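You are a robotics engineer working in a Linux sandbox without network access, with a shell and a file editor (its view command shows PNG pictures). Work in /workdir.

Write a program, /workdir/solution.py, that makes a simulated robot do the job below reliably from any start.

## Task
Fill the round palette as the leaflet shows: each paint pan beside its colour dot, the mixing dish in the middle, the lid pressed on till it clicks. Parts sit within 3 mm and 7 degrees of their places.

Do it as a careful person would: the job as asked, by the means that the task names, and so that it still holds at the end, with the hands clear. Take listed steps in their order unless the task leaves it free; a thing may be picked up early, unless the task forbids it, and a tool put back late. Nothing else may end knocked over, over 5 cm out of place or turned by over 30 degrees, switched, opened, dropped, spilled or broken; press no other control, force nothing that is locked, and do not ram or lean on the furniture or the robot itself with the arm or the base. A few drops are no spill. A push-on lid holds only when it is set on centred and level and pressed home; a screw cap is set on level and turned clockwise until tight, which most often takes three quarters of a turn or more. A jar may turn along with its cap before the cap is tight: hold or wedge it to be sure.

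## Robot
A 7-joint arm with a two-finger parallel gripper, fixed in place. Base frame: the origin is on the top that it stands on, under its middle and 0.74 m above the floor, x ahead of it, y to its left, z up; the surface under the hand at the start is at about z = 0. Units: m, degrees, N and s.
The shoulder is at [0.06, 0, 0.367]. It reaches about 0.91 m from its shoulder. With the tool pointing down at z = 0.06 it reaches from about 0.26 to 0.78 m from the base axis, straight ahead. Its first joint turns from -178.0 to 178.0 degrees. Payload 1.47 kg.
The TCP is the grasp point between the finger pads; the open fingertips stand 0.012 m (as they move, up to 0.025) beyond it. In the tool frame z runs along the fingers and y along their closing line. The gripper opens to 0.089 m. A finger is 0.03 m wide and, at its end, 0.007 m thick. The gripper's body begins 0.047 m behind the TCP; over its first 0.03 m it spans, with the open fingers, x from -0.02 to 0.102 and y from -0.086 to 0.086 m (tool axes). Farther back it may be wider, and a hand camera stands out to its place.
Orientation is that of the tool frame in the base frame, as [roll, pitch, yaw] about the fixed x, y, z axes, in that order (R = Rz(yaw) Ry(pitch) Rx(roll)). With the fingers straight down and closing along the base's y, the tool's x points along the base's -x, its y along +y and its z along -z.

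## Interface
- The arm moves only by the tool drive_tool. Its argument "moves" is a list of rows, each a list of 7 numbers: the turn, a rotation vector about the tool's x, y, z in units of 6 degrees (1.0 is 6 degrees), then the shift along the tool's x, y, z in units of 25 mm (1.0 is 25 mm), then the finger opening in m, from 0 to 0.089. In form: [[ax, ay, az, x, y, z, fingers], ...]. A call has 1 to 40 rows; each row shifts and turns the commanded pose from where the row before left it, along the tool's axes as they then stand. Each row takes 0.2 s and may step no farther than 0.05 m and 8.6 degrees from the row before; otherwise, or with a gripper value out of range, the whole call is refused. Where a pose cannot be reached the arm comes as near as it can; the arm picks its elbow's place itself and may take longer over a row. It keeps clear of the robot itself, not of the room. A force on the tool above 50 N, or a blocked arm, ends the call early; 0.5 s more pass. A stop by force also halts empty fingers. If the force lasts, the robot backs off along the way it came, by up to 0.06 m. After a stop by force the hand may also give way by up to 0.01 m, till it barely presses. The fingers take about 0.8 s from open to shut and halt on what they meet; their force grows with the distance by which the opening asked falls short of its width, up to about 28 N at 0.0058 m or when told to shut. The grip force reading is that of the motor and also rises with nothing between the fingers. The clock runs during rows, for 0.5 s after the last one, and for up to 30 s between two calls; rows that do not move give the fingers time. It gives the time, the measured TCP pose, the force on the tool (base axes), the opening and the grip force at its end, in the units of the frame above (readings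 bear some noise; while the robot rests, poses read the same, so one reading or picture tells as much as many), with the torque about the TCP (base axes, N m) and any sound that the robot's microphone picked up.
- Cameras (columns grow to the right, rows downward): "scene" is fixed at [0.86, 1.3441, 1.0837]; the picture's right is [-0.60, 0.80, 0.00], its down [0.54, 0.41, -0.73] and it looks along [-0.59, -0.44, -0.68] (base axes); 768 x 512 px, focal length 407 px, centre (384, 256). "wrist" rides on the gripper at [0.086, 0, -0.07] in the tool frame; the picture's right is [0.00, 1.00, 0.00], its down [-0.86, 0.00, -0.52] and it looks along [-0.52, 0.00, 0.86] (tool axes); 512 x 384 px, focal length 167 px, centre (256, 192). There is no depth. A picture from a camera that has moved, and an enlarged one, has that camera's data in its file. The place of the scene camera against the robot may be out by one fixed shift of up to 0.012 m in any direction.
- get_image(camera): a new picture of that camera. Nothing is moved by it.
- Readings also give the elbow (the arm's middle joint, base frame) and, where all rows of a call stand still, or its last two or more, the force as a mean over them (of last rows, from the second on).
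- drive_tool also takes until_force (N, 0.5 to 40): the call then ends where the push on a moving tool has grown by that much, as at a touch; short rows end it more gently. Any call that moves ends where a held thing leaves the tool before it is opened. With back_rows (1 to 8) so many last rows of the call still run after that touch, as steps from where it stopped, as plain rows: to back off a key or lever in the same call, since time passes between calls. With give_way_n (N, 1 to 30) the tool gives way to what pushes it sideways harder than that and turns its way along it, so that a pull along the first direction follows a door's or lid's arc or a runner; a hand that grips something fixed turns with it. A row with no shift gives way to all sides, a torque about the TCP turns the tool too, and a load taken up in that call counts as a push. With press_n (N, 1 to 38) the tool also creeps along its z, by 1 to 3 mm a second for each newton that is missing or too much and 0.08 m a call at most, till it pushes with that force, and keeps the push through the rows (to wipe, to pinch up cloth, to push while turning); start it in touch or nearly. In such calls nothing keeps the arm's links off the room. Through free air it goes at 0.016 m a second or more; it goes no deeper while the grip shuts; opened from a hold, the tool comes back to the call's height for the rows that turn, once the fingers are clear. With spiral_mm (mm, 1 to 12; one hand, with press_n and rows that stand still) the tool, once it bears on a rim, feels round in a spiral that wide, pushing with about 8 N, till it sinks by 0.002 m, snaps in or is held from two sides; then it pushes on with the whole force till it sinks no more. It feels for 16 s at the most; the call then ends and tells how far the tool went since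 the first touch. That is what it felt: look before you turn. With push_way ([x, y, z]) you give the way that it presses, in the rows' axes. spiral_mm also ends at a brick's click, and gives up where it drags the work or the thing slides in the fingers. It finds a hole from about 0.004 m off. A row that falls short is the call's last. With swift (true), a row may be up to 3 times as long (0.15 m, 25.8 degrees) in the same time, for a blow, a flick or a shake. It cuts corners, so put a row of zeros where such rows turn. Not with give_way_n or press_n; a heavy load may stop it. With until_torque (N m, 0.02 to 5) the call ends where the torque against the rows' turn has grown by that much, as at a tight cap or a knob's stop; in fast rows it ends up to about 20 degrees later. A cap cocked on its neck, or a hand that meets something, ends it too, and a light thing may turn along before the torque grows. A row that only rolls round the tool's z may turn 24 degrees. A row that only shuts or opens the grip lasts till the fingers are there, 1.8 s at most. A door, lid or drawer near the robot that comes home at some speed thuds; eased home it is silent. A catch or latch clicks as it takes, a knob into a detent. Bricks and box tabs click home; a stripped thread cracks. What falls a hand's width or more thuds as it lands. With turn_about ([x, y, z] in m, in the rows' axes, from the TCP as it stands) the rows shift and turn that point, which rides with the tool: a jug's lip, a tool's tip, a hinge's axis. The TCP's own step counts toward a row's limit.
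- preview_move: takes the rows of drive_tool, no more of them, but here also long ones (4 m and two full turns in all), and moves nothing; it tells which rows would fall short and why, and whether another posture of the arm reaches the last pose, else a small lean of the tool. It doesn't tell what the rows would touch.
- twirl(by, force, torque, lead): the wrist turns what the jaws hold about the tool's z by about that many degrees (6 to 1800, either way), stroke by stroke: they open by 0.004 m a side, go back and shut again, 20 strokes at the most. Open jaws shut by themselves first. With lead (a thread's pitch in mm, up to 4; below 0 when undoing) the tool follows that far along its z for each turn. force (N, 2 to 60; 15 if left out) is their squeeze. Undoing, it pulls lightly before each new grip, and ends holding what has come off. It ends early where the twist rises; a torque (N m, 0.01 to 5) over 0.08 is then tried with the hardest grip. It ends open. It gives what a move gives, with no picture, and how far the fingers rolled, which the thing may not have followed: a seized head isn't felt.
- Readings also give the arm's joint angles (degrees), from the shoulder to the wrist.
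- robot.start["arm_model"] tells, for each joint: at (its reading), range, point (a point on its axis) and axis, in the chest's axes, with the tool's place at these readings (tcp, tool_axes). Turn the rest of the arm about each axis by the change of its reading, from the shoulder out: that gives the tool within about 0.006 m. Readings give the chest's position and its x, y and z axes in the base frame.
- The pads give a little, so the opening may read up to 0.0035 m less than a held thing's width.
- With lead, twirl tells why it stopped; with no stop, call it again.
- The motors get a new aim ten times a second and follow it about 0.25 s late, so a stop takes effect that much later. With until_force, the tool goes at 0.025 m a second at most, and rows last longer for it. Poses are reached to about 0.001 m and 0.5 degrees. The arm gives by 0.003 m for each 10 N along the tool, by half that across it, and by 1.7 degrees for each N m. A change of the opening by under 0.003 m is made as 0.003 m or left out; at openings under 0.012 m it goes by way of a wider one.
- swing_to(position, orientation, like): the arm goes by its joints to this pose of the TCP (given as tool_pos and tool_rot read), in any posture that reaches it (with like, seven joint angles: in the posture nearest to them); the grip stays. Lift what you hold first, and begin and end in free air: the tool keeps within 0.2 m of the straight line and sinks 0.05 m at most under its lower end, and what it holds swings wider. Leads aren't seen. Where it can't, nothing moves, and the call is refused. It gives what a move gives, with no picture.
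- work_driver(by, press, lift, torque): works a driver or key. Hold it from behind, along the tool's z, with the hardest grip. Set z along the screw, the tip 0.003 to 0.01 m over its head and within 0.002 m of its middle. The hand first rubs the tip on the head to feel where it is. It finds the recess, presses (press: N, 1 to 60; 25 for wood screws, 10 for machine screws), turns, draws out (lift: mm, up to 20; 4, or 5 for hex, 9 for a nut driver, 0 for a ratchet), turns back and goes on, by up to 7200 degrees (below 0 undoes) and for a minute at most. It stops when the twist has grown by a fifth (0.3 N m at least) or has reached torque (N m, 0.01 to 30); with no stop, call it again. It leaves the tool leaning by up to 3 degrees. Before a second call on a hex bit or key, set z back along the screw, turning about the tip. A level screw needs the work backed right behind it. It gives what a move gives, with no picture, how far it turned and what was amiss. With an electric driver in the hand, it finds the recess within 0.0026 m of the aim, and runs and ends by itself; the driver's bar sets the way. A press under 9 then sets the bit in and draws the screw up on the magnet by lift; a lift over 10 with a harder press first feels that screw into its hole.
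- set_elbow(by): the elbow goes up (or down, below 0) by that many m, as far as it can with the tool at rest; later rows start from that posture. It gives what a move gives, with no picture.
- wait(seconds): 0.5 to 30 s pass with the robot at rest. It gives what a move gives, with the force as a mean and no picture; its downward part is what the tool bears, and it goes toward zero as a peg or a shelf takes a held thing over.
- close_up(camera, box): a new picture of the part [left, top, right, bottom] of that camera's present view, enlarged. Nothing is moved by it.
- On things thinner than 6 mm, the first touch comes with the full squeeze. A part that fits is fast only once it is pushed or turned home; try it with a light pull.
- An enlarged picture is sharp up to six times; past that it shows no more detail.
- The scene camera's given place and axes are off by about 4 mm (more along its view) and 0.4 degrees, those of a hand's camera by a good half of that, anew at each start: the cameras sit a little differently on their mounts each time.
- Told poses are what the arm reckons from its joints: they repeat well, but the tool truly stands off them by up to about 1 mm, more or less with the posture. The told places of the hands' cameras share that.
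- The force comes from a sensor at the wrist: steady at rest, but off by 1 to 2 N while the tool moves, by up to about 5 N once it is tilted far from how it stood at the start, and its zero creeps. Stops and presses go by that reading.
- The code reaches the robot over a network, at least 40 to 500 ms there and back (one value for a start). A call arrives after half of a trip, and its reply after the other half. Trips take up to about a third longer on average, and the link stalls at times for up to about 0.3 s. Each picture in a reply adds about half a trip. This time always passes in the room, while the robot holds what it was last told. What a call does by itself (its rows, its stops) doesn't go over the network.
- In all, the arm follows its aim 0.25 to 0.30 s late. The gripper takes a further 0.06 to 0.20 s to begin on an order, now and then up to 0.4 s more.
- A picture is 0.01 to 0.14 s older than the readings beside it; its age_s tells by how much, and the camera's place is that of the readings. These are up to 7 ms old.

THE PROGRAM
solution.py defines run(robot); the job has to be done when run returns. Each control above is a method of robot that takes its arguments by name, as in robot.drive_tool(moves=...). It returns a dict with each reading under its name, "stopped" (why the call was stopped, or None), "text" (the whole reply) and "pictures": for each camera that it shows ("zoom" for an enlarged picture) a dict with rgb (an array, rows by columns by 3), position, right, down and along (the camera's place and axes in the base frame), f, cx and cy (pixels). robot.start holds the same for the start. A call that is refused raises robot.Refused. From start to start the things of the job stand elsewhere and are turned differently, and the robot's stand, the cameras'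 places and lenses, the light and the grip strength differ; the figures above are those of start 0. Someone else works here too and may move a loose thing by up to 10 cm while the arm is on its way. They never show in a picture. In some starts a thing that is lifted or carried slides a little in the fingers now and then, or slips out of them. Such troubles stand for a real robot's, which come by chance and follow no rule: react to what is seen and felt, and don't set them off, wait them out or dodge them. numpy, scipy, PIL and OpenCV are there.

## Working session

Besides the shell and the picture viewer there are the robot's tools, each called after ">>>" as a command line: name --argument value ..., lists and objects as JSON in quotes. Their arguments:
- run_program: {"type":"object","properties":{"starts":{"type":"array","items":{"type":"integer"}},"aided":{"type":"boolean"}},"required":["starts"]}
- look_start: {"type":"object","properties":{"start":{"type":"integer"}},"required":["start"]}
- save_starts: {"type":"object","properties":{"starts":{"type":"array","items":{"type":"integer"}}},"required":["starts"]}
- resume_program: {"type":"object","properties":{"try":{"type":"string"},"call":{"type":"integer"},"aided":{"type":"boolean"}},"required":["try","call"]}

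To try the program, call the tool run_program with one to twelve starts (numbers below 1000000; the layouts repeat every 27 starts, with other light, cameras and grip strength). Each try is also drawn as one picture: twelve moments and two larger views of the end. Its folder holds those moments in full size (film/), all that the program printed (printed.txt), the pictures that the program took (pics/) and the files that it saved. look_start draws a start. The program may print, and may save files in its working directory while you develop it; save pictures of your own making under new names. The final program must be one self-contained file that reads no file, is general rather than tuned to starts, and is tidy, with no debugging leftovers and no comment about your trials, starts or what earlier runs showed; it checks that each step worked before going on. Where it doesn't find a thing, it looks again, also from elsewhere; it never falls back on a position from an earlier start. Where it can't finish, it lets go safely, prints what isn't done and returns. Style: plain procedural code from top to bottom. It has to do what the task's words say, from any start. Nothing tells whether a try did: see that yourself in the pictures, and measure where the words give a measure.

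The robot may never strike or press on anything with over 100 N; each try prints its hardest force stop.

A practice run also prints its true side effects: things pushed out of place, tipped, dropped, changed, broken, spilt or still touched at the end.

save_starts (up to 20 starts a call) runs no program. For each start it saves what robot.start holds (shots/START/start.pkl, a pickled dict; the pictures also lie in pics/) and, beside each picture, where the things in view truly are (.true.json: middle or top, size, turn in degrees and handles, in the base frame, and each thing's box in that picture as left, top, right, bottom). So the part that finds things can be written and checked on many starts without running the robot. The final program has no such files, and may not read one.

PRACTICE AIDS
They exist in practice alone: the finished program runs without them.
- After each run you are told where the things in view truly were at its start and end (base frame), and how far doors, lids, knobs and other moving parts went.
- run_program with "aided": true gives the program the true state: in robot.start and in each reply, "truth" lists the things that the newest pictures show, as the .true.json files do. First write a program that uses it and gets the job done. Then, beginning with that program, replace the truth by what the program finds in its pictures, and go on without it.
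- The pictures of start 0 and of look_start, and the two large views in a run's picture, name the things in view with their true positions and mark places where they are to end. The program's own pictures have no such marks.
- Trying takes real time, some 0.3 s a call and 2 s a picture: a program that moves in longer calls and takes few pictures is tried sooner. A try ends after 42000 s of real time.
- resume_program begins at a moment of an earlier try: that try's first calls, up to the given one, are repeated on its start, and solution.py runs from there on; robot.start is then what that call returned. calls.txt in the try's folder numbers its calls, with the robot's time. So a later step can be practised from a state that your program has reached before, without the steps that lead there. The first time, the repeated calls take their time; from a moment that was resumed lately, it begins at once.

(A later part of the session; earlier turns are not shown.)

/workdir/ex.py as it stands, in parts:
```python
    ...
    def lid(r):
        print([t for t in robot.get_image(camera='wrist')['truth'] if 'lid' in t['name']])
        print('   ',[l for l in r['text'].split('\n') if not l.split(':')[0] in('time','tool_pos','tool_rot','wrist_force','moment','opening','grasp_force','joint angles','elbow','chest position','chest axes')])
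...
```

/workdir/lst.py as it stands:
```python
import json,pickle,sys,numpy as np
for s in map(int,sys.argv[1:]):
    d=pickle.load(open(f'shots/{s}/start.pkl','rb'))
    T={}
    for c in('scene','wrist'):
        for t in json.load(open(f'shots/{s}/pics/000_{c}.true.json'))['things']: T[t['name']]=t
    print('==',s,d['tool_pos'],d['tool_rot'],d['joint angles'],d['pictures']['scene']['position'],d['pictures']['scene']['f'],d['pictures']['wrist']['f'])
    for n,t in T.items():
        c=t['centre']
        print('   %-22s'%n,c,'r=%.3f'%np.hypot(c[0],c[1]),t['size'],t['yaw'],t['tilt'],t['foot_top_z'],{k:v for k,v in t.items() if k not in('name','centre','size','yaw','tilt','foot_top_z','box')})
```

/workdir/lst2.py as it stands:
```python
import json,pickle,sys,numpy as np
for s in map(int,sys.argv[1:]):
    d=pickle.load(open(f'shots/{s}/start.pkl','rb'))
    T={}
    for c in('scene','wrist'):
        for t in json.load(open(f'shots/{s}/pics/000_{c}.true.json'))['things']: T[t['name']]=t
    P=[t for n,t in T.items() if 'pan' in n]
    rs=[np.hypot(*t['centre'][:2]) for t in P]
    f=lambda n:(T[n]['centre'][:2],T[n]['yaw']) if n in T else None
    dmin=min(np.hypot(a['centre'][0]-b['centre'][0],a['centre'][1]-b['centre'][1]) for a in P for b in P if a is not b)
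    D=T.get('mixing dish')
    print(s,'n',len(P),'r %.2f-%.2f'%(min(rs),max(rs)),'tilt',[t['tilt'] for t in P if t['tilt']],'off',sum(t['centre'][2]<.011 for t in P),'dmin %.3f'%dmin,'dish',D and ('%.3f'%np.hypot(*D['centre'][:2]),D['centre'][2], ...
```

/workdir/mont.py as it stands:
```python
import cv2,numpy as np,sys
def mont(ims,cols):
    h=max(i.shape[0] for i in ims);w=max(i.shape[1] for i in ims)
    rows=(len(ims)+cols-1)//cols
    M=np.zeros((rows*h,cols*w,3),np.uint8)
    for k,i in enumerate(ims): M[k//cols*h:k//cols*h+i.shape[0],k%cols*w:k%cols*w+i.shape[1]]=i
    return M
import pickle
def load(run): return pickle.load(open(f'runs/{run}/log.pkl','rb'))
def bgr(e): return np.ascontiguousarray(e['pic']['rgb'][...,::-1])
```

View /workdir/start0/pics/000_scene.png

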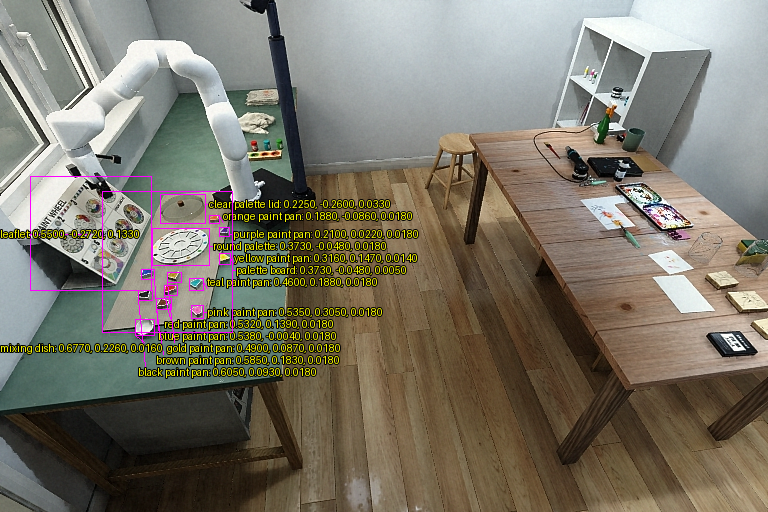

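View /workdir/start0/pics/000_wrist.png

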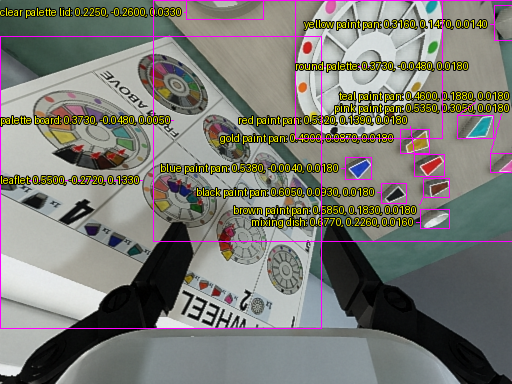

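```bash
cd /workdir && python3 lst2.py $(seq 0 26) | cut -c1-330; python3 lst.py 0 23 20 9 | cut -c1-150; cat ex.py
```

```text
0 n 10 r 0.21-0.62 tilt [15] off 0 dmin 0.067 dish ('0.714', 0.016, 17) pal ([0.373, -0.048], -135.0) lid ([0.225, -0.26], -135.0) leaf ([0.55, -0.272], -137.0) j [-27, 5, 0, 119, 0, 55, 153] {(0.037, 0.036, 0.017)}
1 n 12 r 0.19-0.75 tilt [] off 1 dmin 0.065 dish ('0.781', 0.02, 0) pal None lid ([0.075, -0.343], 180.0) leaf None j [69, -33, -46, 146, -27, 60, -138] {(0.037, 0.036, 0.017)}
2 n 12 r 0.19-0.69 tilt [] off 0 dmin 0.065 dish ('0.744', 0.017, 21) pal ([0.23, -0.298], -180.0) lid ([-0.025, -0.343], -180.0) leaf None j [-68, -13, 4, 145, 1, 48, 115] {(0.037, 0.036, 0.017)}
3 n 9 r 0.20-0.60 tilt [22] off 0 dmin 0.080 dish ('0.640', 0.018, 22) pal None lid ([0.154, -0.331], -135.0) leaf None j [26, 4, 11, 115, -1, 60, -142] {(0.037, 0.036, 0.017)}
4 n 12 r 0.19-0.74 tilt [] off 0 dmin 0.059 dish ('0.779', 0.02, 0) pal None lid ([0.075, -0.343], 180.0) leaf None j [93, -33, -66, 129, -32, 68, -136] {(0.037, 0.036, 0.017)}
5 n 12 r 0.19-0.77 tilt [] off 2 dmin 0.065 dish ('0.754', 0.02, 0) pal None lid ([0.296, -0.19], -135.0) leaf None j [55, -17, 7, 139, 2, 57, -118] {(0.037, 0.036, 0.017)}
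6 n 10 r 0.19-0.64 tilt [22] off 0 dmin 0.065 dish ('0.717', 0.017, 21) pal ([0.373, -0.048], -135.0) lid ([0.225, -0.26], -135.0) leaf None j [58, -26, -27, 141, -13, 62, -140] {(0.037, 0.036, 0.017)}
7 n 12 r 0.19-0.76 tilt [25, 27] off 0 dmin 0.063 dish ('0.749', 0.02, 0) pal ([0.444, 0.023], -135.0) lid ([0.296, -0.19], -135.0) leaf None j [71, -20, -41, 131, -14, 65, -141] {(0.037, 0.036, 0.017)}
8 n 12 r 0.19-0.77 tilt [22] off 0 dmin 0.065 dish ('0.794', 0.02, 0) pal ([0.33, -0.298], -180.0) lid ([0.075, -0.343], -180.0) leaf ([0.316, -0.579], 179.0) j [-77, -6, 2, 125, 0, 61, 104] {(0.037, 0.036, 0.017)}
9 n 11 r 0.19-0.77 tilt [23, 22] off 1 dmin 0.080 dish ('0.847', 0.017, 21) pal ([0.444, 0.023], -135.0) lid ([0.296, -0.19], -135.0) leaf ([0.644, -0.18], -136.0) j [91, -30, -69, 132, -31, 63, -139] {(0.037, 0.036, 0.017)}
10 n 12 r 0.19-0.78 tilt [21, 26] off 0 dmin 0.065 dish ('0.871', 0.016, 18) pal ([0.33, -0.298], -180.0) lid ([0.075, -0.343], 180.0) leaf None j [-71, -18, 5, 140, 1, 57, 112] {(0.037, 0.036, 0.017)}
11 n 12 r 0.19-0.73 tilt [] off 0 dmin 0.062 dish ('0.813', 0.02, 0) pal ([0.33, -0.298], -180.0) lid ([0.075, -0.343], 180.0) leaf None j [-21, -4, -11, 117, -1, 66, 147] {(0.037, 0.036, 0.017)}
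12 n 9 r 0.24-0.63 tilt [] off 0 dmin 0.080 dish ('0.733', 0.02, 0) pal None lid ([0.389, -0.1], 86.0) leaf None j [98, 12, 5, 114, -1, 52, -75] {(0.037, 0.036, 0.017)}
13 n 12 r 0.19-0.71 tilt [20] off 1 dmin 0.065 dish ('0.779', 0.02, 0) pal ([0.023, -0.444], 135.0) lid ([-0.19, -0.296], 135.0) leaf ([-0.149, -0.679], 135.0) j [-115, 5, -3, 115, 0, 59, 61] {(0.037, 0.036, 0.017)}
14 n 12 r 0.19-0.75 tilt [29] off 0 dmin 0.065 dish ('0.771', 0.02, 0) pal None lid ([0.296, -0.19], -135.0) leaf None j [36, 2, 6, 109, 0, 67, -137] {(0.037, 0.036, 0.017)}
15 n 12 r 0.19-0.77 tilt [17, 23] off 0 dmin 0.065 dish ('0.801', 0.02, 0) pal ([0.444, 0.023], -135.0) lid ([0.296, -0.19], -135.0) leaf ([0.647, -0.173], -135.0) j [-93, 44, 108, 120, -42, 80, -149] {(0.037, 0.036, 0.017)}
16 n 12 r 0.19-0.76 tilt [17] off 0 dmin 0.065 dish ('0.717', 0.02, 0) pal None lid ([0.075, -0.343], -180.0) leaf None j [92, -28, -69, 133, -30, 61, -139] {(0.037, 0.036, 0.017)}
17 n 12 r 0.19-0.75 tilt [20, 18] off 1 dmin 0.065 dish ('0.742', 0.02, 0) pal ([0.444, 0.023], -135.0) lid ([0.296, -0.19], -135.0) leaf None j [60, -28, -34, 146, -18, 59, -140] {(0.037, 0.036, 0.017)}
18 n 12 r 0.19-0.68 tilt [] off 0 dmin 0.062 dish ('0.753', 0.02, 0) pal ([0.444, 0.023], -135.0) lid ([0.264, -0.265], 43.0) leaf None j [40, -28, 4, 145, 2, 62, -136] {(0.037, 0.036, 0.017)}
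19 n 12 r 0.19-0.74 tilt [] off 0 dmin 0.065 dish ('0.765', 0.02, 0) pal None lid ([0.296, -0.275], 43.0) leaf None j [53, 0, 5, 124, 0, 55, -121] {(0.037, 0.036, 0.017)}
20 n 12 r 0.19-0.85 tilt [] off 1 dmin 0.053 dish ('0.783', 0.02, 0) pal ([0.33, -0.298], -180.0) lid ([0.075, -0.343], 180.0) leaf None j [-47, -3, 2, 122, 0, 60, 134] {(0.037, 0.036, 0.017)}
21 n 12 r 0.19-0.73 tilt [20] off 1 dmin 0.065 dish ('0.728', 0.02, 0) pal ([0.023, -0.444], 135.0) lid ([-0.189, -0.296], 135.0) leaf None j [-79, -7, 5, 135, 0, 52, 105] {(0.037, 0.036, 0.017)}
22 n 11 r 0.19-0.72 tilt [19, 20] off 0 dmin 0.061 dish ('0.784', 0.02, 0) pal ([0.444, 0.023], -135.0) lid ([0.296, -0.19], -135.0) leaf None j [38, -1, 6, 131, 0, 49, -135] {(0.037, 0.036, 0.017)}
23 n 9 r 0.16-0.69 tilt [] off 0 dmin 0.068 dish ('0.713', 0.017, 22) pal ([0.373, -0.048], -135.0) lid ([0.225, -0.26], -135.0) leaf None j [41, -18, 7, 146, 3, 51, -133] {(0.037, 0.036, 0.017)}
24 n 11 r 0.19-0.71 tilt [18] off 0 dmin 0.067 dish ('0.775', 0.02, 0) pal ([0.444, 0.023], -135.0) lid ([0.271, -0.277], -49.0) leaf ([0.645, -0.184], -135.0) j [-60, -14, 33, 128, 8, 64, 148] {(0.037, 0.036, 0.017)}
25 n 12 r 0.19-0.74 tilt [] off 1 dmin 0.061 dish ('0.786', 0.02, 0) pal ([0.444, 0.023], -135.0) lid ([0.296, -0.19], -135.0) leaf None j [87, -32, -70, 133, -34, 63, -142] {(0.037, 0.036, 0.017)}
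26 n 11 r 0.19-0.71 tilt [] off 1 dmin 0.055 dish ('0.801', 0.017, 19) pal None lid ([0.296, -0.19], -135.0) leaf None j [70, 9, 5, 117, -1, 52, -102] {(0.037, 0.036, 0.017)}
== 0 [0.4878, -0.2169, 0.2735] [-180.0, -0.1, 180.0] [-27.7, 5.2, 0.9, 119.9, -0.1, 55.0, 153.2] [0.86   1.3441 1.0837] 406.7 166.6
   yellow paint pan       [0.316, 0.147, 0.014] r=0.349 [0.037, 0.036, 0.017] -10.0 15 [-0.001, 0.029] {}
   orange paint pan       [0.188, -0.086, 0.018] r=0.207 [0.037, 0.036, 0.017] 61.0 0 [0.009, 0.026] {}
   red paint pan          [0.532, 0.139, 0.018] r=0.550 [0.037, 0.036, 0.017] -130.0 0 [0.009, 0.026] {}
   pink paint pan         [0.535, 0.305, 0.018] r=0.616 [0.037, 0.036, 0.017] 161.0 0 [0.009, 0.026] {}
   purple paint pan       [0.21, 0.022, 0.018] r=0.211 [0.037, 0.036, 0.017] -55.0 0 [0.009, 0.026] {}
   blue paint pan         [0.538, -0.004, 0.018] r=0.538 [0.037, 0.036, 0.017] -132.0 0 [0.009, 0.026] {}
   teal paint pan         [0.46, 0.188, 0.018] r=0.497 [0.037, 0.036, 0.017] -85.0 0 [0.009, 0.026] {}
   gold paint pan         [0.49, 0.087, 0.018] r=0.498 [0.037, 0.036, 0.017] 35.0 0 [0.009, 0.026] {}
   brown paint pan        [0.585, 0.183, 0.018] r=0.613 [0.037, 0.036, 0.017] -147.0 0 [0.009, 0.026] {}
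   black paint pan        [0.605, 0.093, 0.018] r=0.612 [0.037, 0.036, 0.017] 49.0 0 [0.009, 0.026] {}
   mixing dish            [0.677, 0.226, 0.016] r=0.714 [0.054, 0.054, 0.022] 159.0 17 [-0.005, 0.037] {}
   clear palette lid      [0.225, -0.26, 0.033] r=0.344 [0.178, 0.178, 0.048] -135.0 0 [0.009, 0.057] {}
   leaflet                [0.55, -0.272, 0.133] r=0.614 [0.42, 0.193, 0.265] -137.0 0 [0.0, 0.265] {}
   round palette          [0.373, -0.048, 0.018] r=0.376 [0.212, 0.212, 0.017] -135.0 0 [0.009, 0.026] {}
   palette board          [0.373, -0.048, 0.005] r=0.376 [0.79, 0.33, 0.009] -135.0 0 [0.0, 0.009] {}
== 23 [0.2905, 0.2655, 0.2625] [-179.9, 0.0, 180.0] [41.1, -18.1, 7.8, 146.4, 3.0, 51.6, -133.4] [0.7012 1.4841 1.1553] 413.6 166.6
   yellow paint pan       [0.416, 0.143, 0.018] r=0.440 [0.037, 0.036, 0.017] -123.0 0 [0.009, 0.026] {}
   red paint pan          [0.532, 0.139, 0.018] r=0.550 [0.037, 0.036, 0.017] -130.0 0 [0.009, 0.026] {}
   pink paint pan         [0.519, 0.281, 0.018] r=0.590 [0.037, 0.036, 0.017] 91.0 0 [0.009, 0.026] {}
   purple paint pan       [0.156, -0.049, 0.018] r=0.164 [0.037, 0.036, 0.017] 38.0 0 [0.009, 0.026] {}
   blue paint pan         [0.553, -0.03, 0.018] r=0.554 [0.037, 0.036, 0.017] 145.0 0 [0.009, 0.026] {}
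   teal paint pan         [0.45, 0.223, 0.018] r=0.502 [0.037, 0.036, 0.017] 4.0 0 [0.009, 0.026] {}
   gold paint pan         [0.508, 0.075, 0.018] r=0.514 [0.037, 0.036, 0.017] -51.0 0 [0.009, 0.026] {}
   brown paint pan        [0.589, 0.196, 0.018] r=0.621 [0.037, 0.036, 0.017] -110.0 0 [0.009, 0.026] {}
   black paint pan        [0.684, 0.05, 0.018] r=0.686 [0.037, 0.036, 0.017] 34.0 0 [0.009, 0.026] {}
   mixing dish            [0.68, 0.216, 0.017] r=0.713 [0.054, 0.054, 0.022] -91.0 22 [-0.007, 0.042] {}
   clear palette lid      [0.225, -0.26, 0.033] r=0.344 [0.178, 0.178, 0.048] -135.0 0 [0.009, 0.057] {}
   round palette          [0.373, -0.048, 0.018] r=0.376 [0.212, 0.212, 0.017] -135.0 0 [0.009, 0.026] {}
   palette board          [0.373, -0.048, 0.005] r=0.376 [0.79, 0.33, 0.009] -135.0 0 [0.0, 0.009] {}
== 20 [0.3768, -0.3186, 0.3139] [180.0, 0.0, 180.0] [-47.6, -3.0, 2.4, 122.5, 0.1, 60.4, 134.7] [1.5227 0.2699 1.2179] 397.6 166.6
   yellow paint pan       [0.509, -0.21, 0.018] r=0.551 [0.037, 0.036, 0.017] -83.0 0 [0.009, 0.026] {}
   orange paint pan       [0.105, -0.188, 0.018] r=0.215 [0.037, 0.036, 0.017] 160.0 0 [0.009, 0.026] {}
   red paint pan          [0.595, -0.302, 0.018] r=0.667 [0.037, 0.036, 0.017] -59.0 0 [0.009, 0.026] {}
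   pink paint pan         [0.689, -0.137, 0.018] r=0.702 [0.037, 0.036, 0.017] 45.0 0 [0.009, 0.026] {}
   purple paint pan       [0.235, -0.142, 0.018] r=0.275 [0.037, 0.036, 0.017] -65.0 0 [0.009, 0.026] {}
   blue paint pan         [0.485, -0.372, 0.018] r=0.611 [0.037, 0.036, 0.017] -38.0 0 [0.009, 0.026] {}
   teal paint pan         [0.575, -0.193, 0.018] r=0.607 [0.037, 0.036, 0.017] -168.0 0 [0.009, 0.026] {}
   green paint pan        [0.04, -0.188, 0.018] r=0.192 [0.037, 0.036, 0.017] 160.0 0 [0.009, 0.026] {}
   gold paint pan         [0.511, -0.263, 0.018] r=0.575 [0.037, 0.036, 0.017] -175.0 0 [0.009, 0.026] {}
   brown paint pan        [0.744, -0.402, 0.009] r=0.846 [0.037, 0.036, 0.017] -2.0 0 [0.0, 0.017] {}
   grey paint pan         [-0.025, -0.188, 0.018] r=0.190 [0.037, 0.036, 0.017] 172.0 0 [0.009, 0.026] {}
   black paint pan        [0.566, -0.378, 0.018] r=0.681 [0.037, 0.036, 0.017] -73.0 0 [0.009, 0.026] {}
   mixing dish            [0.663, -0.416, 0.02] r=0.783 [0.054, 0.054, 0.022] -149.0 0 [0.009, 0.031] {}
   clear palette lid      [0.075, -0.343, 0.033] r=0.351 [0.178, 0.178, 0.048] 180.0 0 [0.009, 0.057] {}
   round palette          [0.33, -0.298, 0.018] r=0.445 [0.212, 0.212, 0.017] -180.0 0 [0.009, 0.026] {}
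   palette board          [0.33, -0.298, 0.005] r=0.445 [0.79, 0.33, 0.009] -180.0 0 [0.0, 0.009] {}
== 9 [0.4497, 0.1092, 0.2872] [179.9, 0.0, 180.0] [91.4, -30.2, -69.0, 132.5, -31.7, 63.1, -139.1] [0.6544 1.123  1.495 ] 420.2 166.6
   yellow paint pan       [0.475, 0.188, 0.018] r=0.511 [0.037, 0.036, 0.017] -38.0 0 [0.009, 0.026] {}
   orange paint pan       [0.255, -0.043, 0.018] r=0.259 [0.037, 0.036, 0.017] -132.0 0 [0.009, 0.026] {}
   red paint pan          [0.63, 0.208, 0.018] r=0.663 [0.037, 0.036, 0.017] -29.0 0 [0.009, 0.026] {}
   pink paint pan         [0.664, 0.382, 0.013] r=0.766 [0.037, 0.036, 0.017] -158.0 23 [-0.004, 0.029] {}
   purple paint pan       [0.241, 0.215, 0.009] r=0.323 [0.037, 0.036, 0.017] -95.0 0 [0.0, 0.017] {}
   blue paint pan         [0.619, 0.051, 0.018] r=0.621 [0.037, 0.036, 0.017] -75.0 0 [0.009, 0.026] {}
   teal paint pan         [0.574, 0.284, 0.018] r=0.640 [0.037, 0.036, 0.017] -97.0 0 [0.009, 0.026] {}
   green paint pan        [0.161, -0.105, 0.018] r=0.192 [0.037, 0.036, 0.017] -155.0 0 [0.009, 0.026] {}
   gold paint pan         [0.548, 0.128, 0.018] r=0.563 [0.037, 0.036, 0.017] -29.0 0 [0.009, 0.026] {}
   brown paint pan        [0.665, 0.302, 0.018] r=0.730 [0.037, 0.036, 0.017] -34.0 0 [0.009, 0.026] {}
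   black paint pan        [0.752, 0.089, 0.016] r=0.757 [0.037, 0.036, 0.017] 156.0 22 [-0.001, 0.033] {}
   mixing dish            [0.818, 0.221, 0.017] r=0.847 [0.054, 0.054, 0.022] -165.0 21 [-0.006, 0.04] {}
   clear palette lid      [0.296, -0.19, 0.033] r=0.352 [0.178, 0.178, 0.048] -135.0 0 [0.009, 0.057] {}
   round palette          [0.444, 0.023, 0.018] r=0.445 [0.212, 0.212, 0.017] -135.0 0 [0.009, 0.026] {}
   palette board          [0.444, 0.023, 0.005] r=0.445 [0.79, 0.33, 0.009] -135.0 0 [0.0, 0.009] {}
   leaflet                [0.644, -0.18, 0.133] r=0.669 [0.42, 0.193, 0.265] -136.0 0 [0.0, 0.265] {}
def run(robot):
    h=H(robot);h.op=0.012
    def lid(r):
        print([t for t in robot.get_image(camera='wrist')['truth'] if 'lid' in t['name']])
        print('   ',[l for l in r['text'].split('\n') if not l.split(':')[0] in('time','tool_pos','tool_rot','wrist_force','moment','opening','grasp_force','joint angles','elbow','chest position','chest axes')])
    p=h.cmd[0].copy();print(p)
    for k in range(8):
        r=h.go(p-[0,0,0.005+0.001*k])
    lid(r)
    r=h.go(p-[0,0,0.016],step=0.001,until_force=4);lid(r)
    p=h.cmd[0].copy()
    r=h.go(p+[0,0,0.003],step=0.001);lid(r)
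    r=h.go(p,step=0.001);lid(r)
    for k in range(10,19):
        r=h.go(p-[0,0,0.001*k],step=0.001)
        if r['wrist_force'][2]>42 or r['stopped']: break
    lid(r)
    r=h.go(p,step=0.002);lid(r)
    r=h.go(p+[0,0,0.002],step=0.001);lid(r)
    r=h.go(p,step=0.002);lid(r)
    h.go(p,op=0.04);h.go(p+[0,0,0.05])
```

```bash
cd /workdir && python3 -c "
from mont import *
for run in ('005_start11','006_start11','008_start11','009_start11'):
    L=load(run)
    print(run,[(i,e['tag'],round(e['pic']['f']),round(e['r']['tool_pos'][2],2)) for i,e in enumerate(L)])
import pickle
d=pickle.load(open('shots/0/start.pkl','rb'))
print(d.keys()); print(d['arm_model']); print({k:v for k,v in d['pictures']['wrist'].items() if k!='rgb'})
ims=[]
for s in range(27):
    d=pickle.load(open(f'shots/{s}/start.pkl','rb'))
    ims.append(cv2.resize(d['pictures']['wrist']['rgb'][...,::-1],(320,240),interpolation=cv2.INTER_AREA))
cv2.imwrite('m1.png',mont(ims,6))
"
```

```text
005_start11 [(0, 'pal', 267, 0.15), (1, 'palz', 640, 0.15), (2, 'pal', 267, 0.15), (3, 'palz', 640, 0.15), (4, 'pal', 267, 0.15), (5, 'palz', 640, 0.15), (6, 'pal', 267, 0.15), (7, 'palz', 640, 0.15), (8, 'pal', 267, 0.15), (9, 'palz', 640, 0.15), (10, 'plinth', 167, 0.2), (11, 'plinth', 1313, 0.2), (12, 'plinth', 167, 0.2), (13, 'plinth', 1313, 0.2), (14, 'plinth', 167, 0.1), (15, 'plinth', 1313, 0.1), (16, 'plinth', 167, 0.1), (17, 'plinth', 1313, 0.1), (18, 'plinth', 167, 0.16), (19, 'plinth', 1313, 0.16)]
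006_start11 [(0, 'fing89', 320, 0.04), (1, 'fing70', 320, 0.04), (2, 'fing56', 320, 0.04), (3, 'fing46', 320, 0.04), (4, 'fing36', 320, 0.04), (5, 'fing20', 320, 0.04), (6, 'fing0', 320, 0.04), (7, 'hand', 2335, 0.1), (8, 'hand', 2335, 0.1), (9, 'hand', 2335, 0.1), (10, 'pan', 800, 0.07), (11, 'pan', 800, 0.06), (12, 'pan', 800, 0.06), (13, 'dish', 640, 0.07), (14, 'dish', 640, 0.07)]
008_start11 [(0, 'lid', 291, 0.16), (1, 'knob', 1000, 0.16), (2, 'lid', 291, 0.16), (3, 'knob', 1000, 0.16), (4, 'lid', 291, 0.14), (5, 'knob', 999, 0.14)]
009_start11 [(0, 'pre', 711, 0.08), (1, 'grip', 711, 0.05), (2, 'held', 711, 0.09), (3, 'over', 291, 0.07), (4, 'in', 291, 0.06), (5, 'left', 533, 0.1), (6, 'pre', 711, 0.08), (7, 'grip', 711, 0.05), (8, 'held', 711, 0.09), (9, 'over', 291, 0.07), (10, 'in', 291, 0.06), (11, 'left', 533, 0.1), (12, 'pre', 711, 0.07), (13, 'grip', 711, 0.04), (14, 'held', 711, 0.08), (15, 'over', 291, 0.07), (16, 'in', 291, 0.06), (17, 'left', 533, 0.1), (18, 'dgrip', 640, 0.04), (19, 'dheld', 640, 0.09), (20, 'dover', 291, 0.07), (21, 'dleft', 533, 0.1), (22, 'lheld', 167, 0.13), (23, 'lover', 167, 0.09), (24, 'lover', 267, 0.09), (25, 'lover', 267, 0.08), (26, 'lover', 267, 0.08), (27, 'end', 267, 0.17)]
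dict_keys(['stopped', 'text', 'time', 'tool_pos', 'tool_rot', 'wrist_force', 'moment', 'opening', 'grasp_force', 'joint angles', 'elbow', 'chest position', 'chest axes', 'pictures', 'arm_model'])
{'at': [-27.74, 5.24, 0.88, 119.86, -0.08, 54.97, 153.21], 'range': [[-175.0, 175.0], [-116.0, 118.0], [-175.0, 175.0], [-3.0, 181.0], [-175.0, 175.0], [-95.0, 178.0], [-175.0, 175.0]], 'point': [[0.06, 0.0, 0.0], [0.06, 0.0, 0.0], [0.0837, -0.0125, 0.2918], [0.1303, -0.0361, 0.287], [0.4201, -0.1827, 0.1535], [0.4201, -0.1827, 0.1535], [0.4879, -0.2169, 0.0564]], 'axis': [[0.0, 0.0, 1.0], [0.4654, 0.8851, 0.0], [0.0809, -0.0425, 0.9958], [0.4519, 0.8921, 0.0014], [0.7302, -0.369, -0.575], [0.4512, 0.8924, 0.0002], [-0.001, 0.0008, -1.0]], 'slides': [False, False, False, False, False, False, False], 'tcp': [0.4877, -0.2168, -0.0934], 'tool_axes': [[-1.0, 0.0005, 0.001], [0.0005, 1.0, 0.0008], [-0.001, 0.0008, -1.0]]}
{'position': array([ 0.4024, -0.2168,  0.345 ]), 'right': array([0.0016, 1.    , 0.0032]), 'down': array([ 0.8566, -0.003 ,  0.5159]), 'along': array([ 0.5159,  0.002 , -0.8566]), 'f': 166.6, 'cx': 256.0, 'cy': 192.0, 'age_s': 0.086}
```

View /workdir/m1.png

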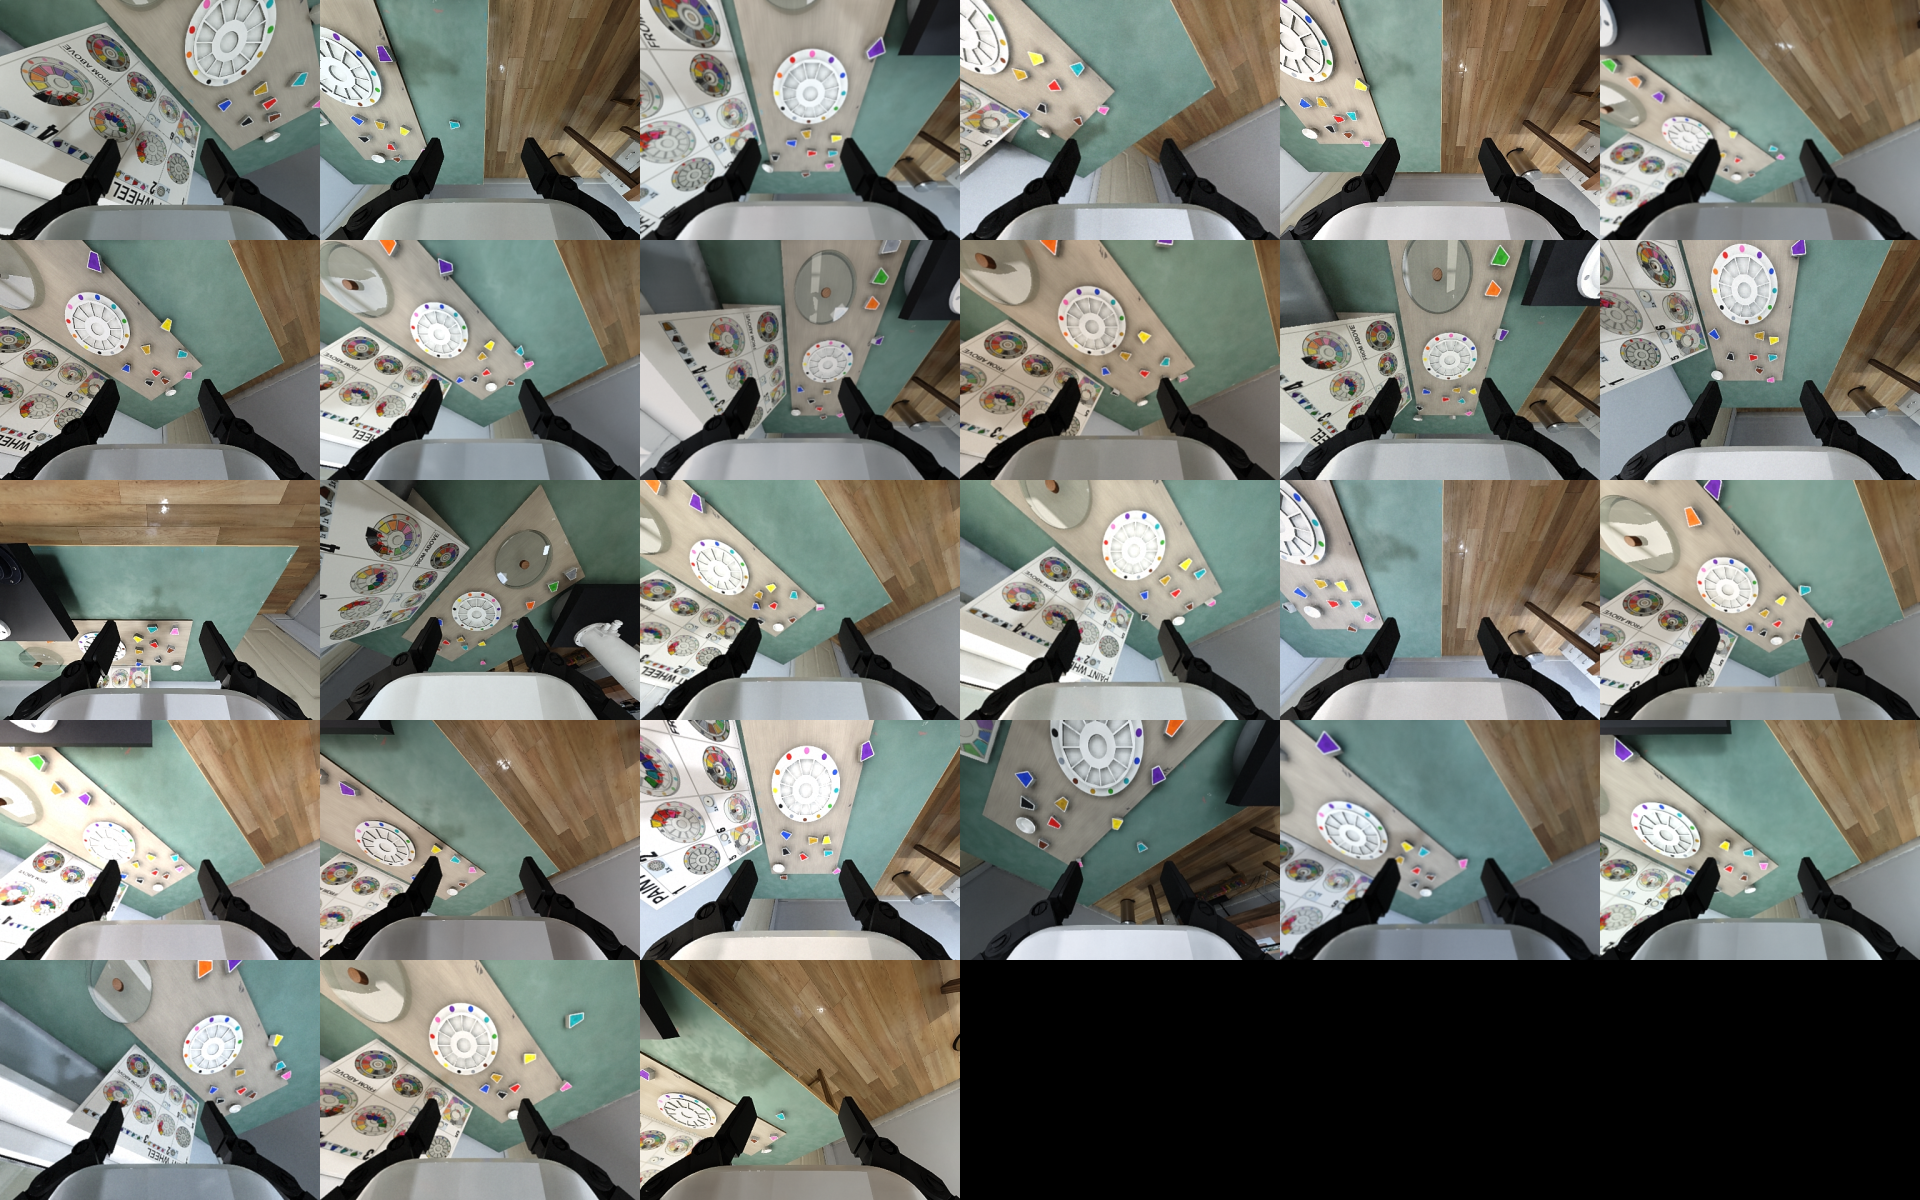

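```bash
mkdir -p /workdir/src && cd /workdir && cat > src/a_head.py <<'EOF'
"""Fill the round palette: twelve paint pans, the mixing dish, then the lid.

Poses are 4x4 matrices in the base frame; lengths are in metres. A part's own frame
has its origin in the middle of its top and z up; a pan's y points to its wide end.
"""
from types import SimpleNamespace

import cv2
import numpy as np
from scipy.ndimage import gaussian_filter1d
from scipy.optimize import least_squares, linear_sum_assignment
from scipy.spatial.transform import Rotation

MM = 0.001
DEG = np.pi / 180
UP = np.array([0.0, 0.0, 1.0])

# The paints in the leaflet's order, which is clockwise round the palette (RGB against white).
PAINTS = {
    "yellow": (1.00, 0.90, 0.20), "orange": (1.00, 0.50, 0.12), "red": (0.88, 0.12, 0.12),
    "pink": (1.00, 0.55, 0.78), "purple": (0.48, 0.18, 0.70), "blue": (0.14, 0.28, 0.85),
    "teal": (0.10, 0.68, 0.70), "green": (0.20, 0.65, 0.18), "gold": (0.80, 0.60, 0.18),
    "brown": (0.42, 0.22, 0.12), "grey": (0.58, 0.58, 0.60), "black": (0.10, 0.10, 0.11),
}

# The kit. The palette's frame lies in the plane of its dots, with x through the yellow dot.
DOT_RING, DOT_RADIUS, DOT_HEIGHT = 96 * MM, 7 * MM, 21 * MM
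PALETTE_RADIUS, PALETTE_FOOT, WALL_TOP = 106 * MM, -12 * MM, 5 * MM
POCKET_RING = 59 * MM
PAN_LENGTH, PAN_WIDTH, PAN_TAPER, PAN_RIM = 36.1 * MM, 27.2 * MM, 15 * DEG, 1.5 * MM
DISH_RADIUS = 27 * MM
KNOB_RADIUS, KNOB_HEIGHT, LID_RADIUS = 12 * MM, 18 * MM, 89 * MM
HEIGHT = {"pan": 17 * MM, "dish": 22 * MM, "lid": 48 * MM}
SEATED_TOP = {"pan": 16 * MM, "dish": 21 * MM, "lid": 47 * MM}

# The robot.
SHOULDER = np.array([0.06, 0.0, 0.367])
UPPER_ARM = np.array([0.0525, 0.0, 0.293])
FOREARM = np.array([-0.0775, 0.0, 0.3425])
WRIST_TO_TCP = np.array([-0.076, 0.0, 0.2468])
JOINT_RANGE = np.array([[-175, -116, -175, -3, -175, -95, -175], [175, 118, 175, 181, 175, 178, 175]]) * DEG
WIDE_OPEN = 0.088

arm = SimpleNamespace()
world = SimpleNamespace()


class Trouble(Exception):
    """A step did not work; the caller looks again and tries anew."""


# ---------------------------------------------------------------- geometry

def shift(x=0.0, y=0.0, z=0.0):
    x, y, z = np.broadcast_arrays(x, y, z)
    pose = np.tile(np.eye(4), x.shape + (1, 1))
    pose[..., :3, 3] = np.stack([x, y, z], -1)
    return pose


def turn(axis, angle):
    pose = np.tile(np.eye(4), np.shape(angle) + (1, 1))
    i, j = [(1, 2), (2, 0), (0, 1)]["xyz".index(axis)]
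    pose[..., i, i] = pose[..., j, j] = np.cos(angle)
    pose[..., j, i] = np.sin(angle)
    pose[..., i, j] = -np.sin(angle)
    return pose


def nudge(six):
    """The pose made of a shift and a rotation vector."""
    pose = shift(*six[:3])
    pose[:3, :3] = Rotation.from_rotvec(six[3:]).as_matrix()
    return pose


def difference(a, b):
    """The shift and rotation vector that lead from pose a to pose b, in the axes of a."""
    step = np.linalg.inv(a) @ b
    return np.r_[step[:3, 3], Rotation.from_matrix(step[:3, :3]).as_rotvec()]


def downward(yaw, pitch=0.0):
    """Fingers down with the camera's side towards yaw; a positive pitch raises that side."""
    return turn("z", yaw) @ turn("x", np.pi) @ turn("y", pitch)


def place(pose):
    return pose[..., :3, 3]


def heading(pose):
    return np.arctan2(pose[..., 1, 0], pose[..., 0, 0])


def tilt(pose):
    return np.arccos(np.clip(pose[..., 2, 2], -1, 1))


def level(pose):
    return shift(*place(pose)) @ turn("z", heading(pose))


def carry_over(pose, points):
    """Points given in a frame, expressed in the frame that the pose is given in."""
    return points @ np.swapaxes(pose[..., :3, :3], -1, -2) + pose[..., None, :3, 3]


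def length(v):
    return np.linalg.norm(v, axis=-1)


def unit(v):
    return v / length(v)[..., None]


def wrap(angle):
    return (angle + np.pi) % (2 * np.pi) - np.pi


def combinations(*lists):
    return [grid.ravel() for grid in np.meshgrid(*lists, indexing="ij")]


def ring(count):
    angle = np.arange(count) * 2 * np.pi / count
    return np.stack([np.cos(angle), np.sin(angle), np.zeros(count)], 1)


# ---------------------------------------------------------------- kinematics

def forward(q):
    """The tool's pose, the elbow and the wrist for joint angles."""
    upper = shift(*SHOULDER) @ turn("z", q[..., 0]) @ turn("y", q[..., 1]) @ turn("z", q[..., 2])
    elbow = upper @ shift(*UPPER_ARM) @ turn("y", q[..., 3])
    wrist = elbow @ shift(*FOREARM) @ turn("z", q[..., 4]) @ turn("y", q[..., 5])
    return wrist @ shift(*WRIST_TO_TCP) @ turn("z", q[..., 6] + np.pi), place(elbow), place(wrist)


def postures_with_roll(poses, roll):
    """Joint angles and their awkwardness for tool poses, with the last joint given."""
    wrist = poses @ turn("z", -roll - np.pi) @ shift(*-WRIST_TO_TCP)
    span = place(wrist) - SHOULDER
    a, b = length(UPPER_ARM), length(FOREARM)
    bend = (length(span) ** 2 - a * a - b * b) / (2 * a * b)
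    straight = np.arctan2(UPPER_ARM[0], UPPER_ARM[2]) - np.arctan2(FOREARM[0], FOREARM[2])
    q4 = straight + np.arccos(np.clip(bend, -1, 1))
    from_elbow = turn("y", -q4)[..., :3, :3] @ UPPER_ARM + FOREARM
    from_wrist = np.einsum("...ij,...i->...j", wrist[..., :3, :3], span)
    sine = -from_wrist[..., 1] / from_elbow[..., 0]
    q5 = np.arcsin(np.clip(sine, -1, 1))
    q6 = wrap(np.arctan2(np.cos(q5) * from_elbow[..., 0], from_elbow[..., 2])
              - np.arctan2(from_wrist[..., 0], from_wrist[..., 2]))
    upper = wrist @ turn("y", -q6) @ turn("z", -q5) @ turn("y", -q4)
    side = np.where(upper[..., 2, 0] > 0, -1, 1)
    q1 = np.arctan2(side * upper[..., 1, 2], side * upper[..., 0, 2])
    q3 = np.arctan2(side * upper[..., 2, 1], -side * upper[..., 2, 0])
    q = np.stack([q1, side * tilt(upper), q3, q4, q5, q6, roll + 0 * q1], -1)
    cramped = np.maximum(25 * DEG - np.minimum(q - JOINT_RANGE[0], JOINT_RANGE[1] - q), 0)
    stretched = np.maximum(55 * DEG - q4, 0)
    cost = (8 * upper[..., 2, 1] ** 2 + 0.3 * q3 ** 2 + 0.3 * q5 ** 2
            + 12 * (cramped ** 2).sum(-1) + 12 * stretched ** 2)
    valid = ((q4 > 38 * DEG) & (bend > -1) & (np.abs(sine) < 1)
             & (cramped < 21 * DEG).all(-1) & (np.abs(q[..., 1]) < 100 * DEG))
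    return q, np.where(valid, cost, np.inf)


def inverse(poses):
    """The easiest elbow-up joint angles for each pose, and how awkward they are (inf: none)."""
    each = np.arange(len(poses))
    roll = np.zeros(len(poses))
    for offsets in (np.linspace(-168, 168, 43), np.linspace(-6, 6, 9), np.linspace(-1, 1, 7)):
        q, cost = postures_with_roll(poses[:, None], roll[:, None] + offsets * DEG)
        best = cost.argmin(1)
        roll = q[each, best, 6]
    return q[each, best], cost[each, best]
EOF
cat > t_kin.py <<'EOF'
exec(open('src/a_head.py').read())
import pickle,time
np.set_printoptions(precision=3,suppress=True,linewidth=170)
Ts=[]
for s in range(27):
    d=pickle.load(open(f'shots/{s}/start.pkl','rb'))
    q=np.radians(d['joint angles']);T,e,w=forward(q)
    Tm=shift(*d['tool_pos']);Tm[:3,:3]=Rotation.from_euler('xyz',d['tool_rot'],degrees=True).as_matrix()
    qq,c=inverse(Tm[None])
    if s<10: print(s,d['chest position'],difference(T,Tm)*1000,np.degrees(qq[0]).round(),c,np.abs(difference(forward(qq[0])[0],Tm)).max())
    assert abs(d['chest position'][2]-.367)<.001
yaw,pitch,r=combinations(np.arange(0,360,30)*DEG,np.array([-25,0,25,45])*DEG,[0.2,0.3,0.45,0.6,0.75,0.85])
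P=shift(r,0,0.04)@downward(yaw,pitch)
t=time.time();q,c=inverse(P);print(len(P),time.time()-t)
print(c.reshape(12,4,6).transpose(2,1,0).round(1))
print(np.degrees(q).reshape(12,4,6,7)[:,2,2].round())
EOF
python3 t_kin.py
```

```text
0 [0.0001, -0.0, 0.3669] [-0.161 -0.689  0.075  0.776  0.196  0.94 ] [-21.   5.  -6. 120.   1.  55. 153.] [0.03] 4.663265543607436e-16
1 [-0.0, 0.0001, 0.3669] [ 0.317  0.395  0.262 -0.926 -0.25  -0.97 ] [  35.  -24.  -15.  148.   -7.   55. -155.] [0.204] 1.266198247076679e-16
2 [-0.0001, 0.0003, 0.3671] [-0.11   0.011  0.094 -0.916  0.733 -2.267] [-63. -13.   0. 145.   0.  48. 117.] [0.] 3.577235656696675e-16
3 [0.0, 0.0001, 0.367] [ 0.23  -0.03   0.143 -0.367  0.27  -0.577] [  39.    4.   -2.  116.    0.   60. -143.] [0.] 9.329745407594165e-16
4 [-0.0002, 0.0002, 0.3669] [-0.5   -0.797  0.235  1.204 -0.341  1.705] [  46.  -13.  -28.  132.   -7.   60. -157.] [0.354] 7.407011852757433e-16
5 [-0.0, -0.0, 0.3669] [-0.087 -0.025 -0.048 -0.118  0.582  0.971] [  63.  -17.    0.  139.    0.   58. -117.] [0.] 3.610275413677372e-16
6 [-0.0001, 0.0001, 0.3668] [ 0.423 -0.445  0.497  1.592  0.852 -0.738] [  31.  -23.   -3.  142.   -1.   61. -151.] [0.008] 1.1102230246251565e-16
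7 [0.0, -0.0001, 0.367] [ 0.178 -0.172  0.169 -1.422  0.119  1.137] [  33.  -15.   -6.  131.   -2.   64. -152.] [0.025] 2.0740893149030934e-16
8 [-0.0001, 0.0001, 0.3669] [ 0.039 -0.622 -0.704  1.645 -1.026  0.653] [-76.  -7.   1. 126.   0.  61. 105.] [0.] 6.113675249233209e-16
9 [0.0, -0.0, 0.367] [ 0.209 -0.067  0.178 -0.142  0.754  0.324] [  51.  -12.  -34.  134.   -8.   56. -158.] [0.457] 3.885780586188048e-16
288 0.01697373390197754
[[[0.7 0.8 1.2 1.8 4.1 inf inf inf 4.1 1.8 1.2 0.8]
  [7.8 7.8 7.9 7.8 7.8 7.8 7.9 7.8 7.8 7.8 7.9 7.8]
  [inf inf 4.1 2.3 2.  1.3 1.2 1.3 2.  2.3 4.1 inf]
  [2.9 2.4 1.8 1.8 1.  0.9 1.1 0.9 1.  1.8 1.8 2.4]]

 [[0.  0.  0.2 0.5 0.8 1.6 2.7 1.6 0.8 0.5 0.2 0. ]
  [0.7 0.7 0.7 0.7 0.7 0.7 0.7 0.7 0.7 0.7 0.7 0.7]
  [2.6 1.6 0.8 1.3 0.4 0.5 1.  0.5 0.4 1.3 0.8 1.6]
  [inf 1.  1.  1.4 0.8 0.9 1.5 0.9 0.8 1.4 1.  1. ]]

 [[0.  0.  0.1 0.3 0.7 0.3 0.7 0.3 0.7 0.3 0.1 0. ]
  [0.  0.  0.  0.  0.  0.  0.4 0.  0.  0.  0.  0. ]
  [0.  0.1 0.7 0.3 0.1 0.4 1.5 0.4 0.1 0.3 0.7 0.1]
  [0.1 0.2 1.2 0.5 0.3 0.8 2.  0.8 0.3 0.5 1.2 0.2]]

 [[0.  0.  0.1 0.1 0.3 0.7 0.2 0.7 0.3 0.1 0.1 0. ]
  [0.  0.  0.  0.  0.  0.  1.  0.  0.  0.  0.  0. ]
  [0.  0.7 0.3 0.1 0.1 0.3 2.3 0.3 0.1 0.1 0.3 0.7]
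  [0.  0.2 0.6 0.2 0.1 inf inf inf 0.1 0.2 0.6 0.2]]

 [[inf inf inf 0.2 0.1 0.1 0.4 0.1 0.1 0.2 inf inf]
  [0.  0.  0.  0.  0.  0.  2.4 0.  0.  0.  0.  0. ]
  [0.  0.1 0.1 0.2 inf inf inf inf inf 0.2 0.1 0.1]
  [0.  1.2 0.4 inf inf inf inf inf inf inf 0.4 1.2]]

 [[inf inf inf inf inf inf 2.1 inf inf inf inf inf]
  [inf inf inf inf inf inf inf inf inf inf inf inf]
  [0.1 inf inf inf inf inf inf inf inf inf inf inf]
  [0.  0.4 inf inf inf inf inf inf inf inf inf 0.4]]]
[[   0.   33.   -0.  157.    0.  -36.    0.]
 [ -21.   34.    4.  153.  -36.  -29.  -13.]
 [  -5.   26.    2.  140.   86.   22. -147.]
 [ -12.   28.    4.  136.   52.   29. -147.]
 [ -15.   32.    7.  129.   26.   38. -152.]
 [ -22.   36.   17.  123.    0.   46. -156.]
 [  27.   40.  -27.  119.   22.   53.  164.]
 [  22.   36.  -17.  123.   -0.   46.  156.]
 [  15.   32.   -7.  129.  -26.   38.  152.]
 [  12.   28.   -4.  136.  -52.   29.  147.]
 [   5.   26.   -2.  140.  -86.   22.  147.]
 [  21.   34.   -4.  153.   36.  -29.   13.]]
```

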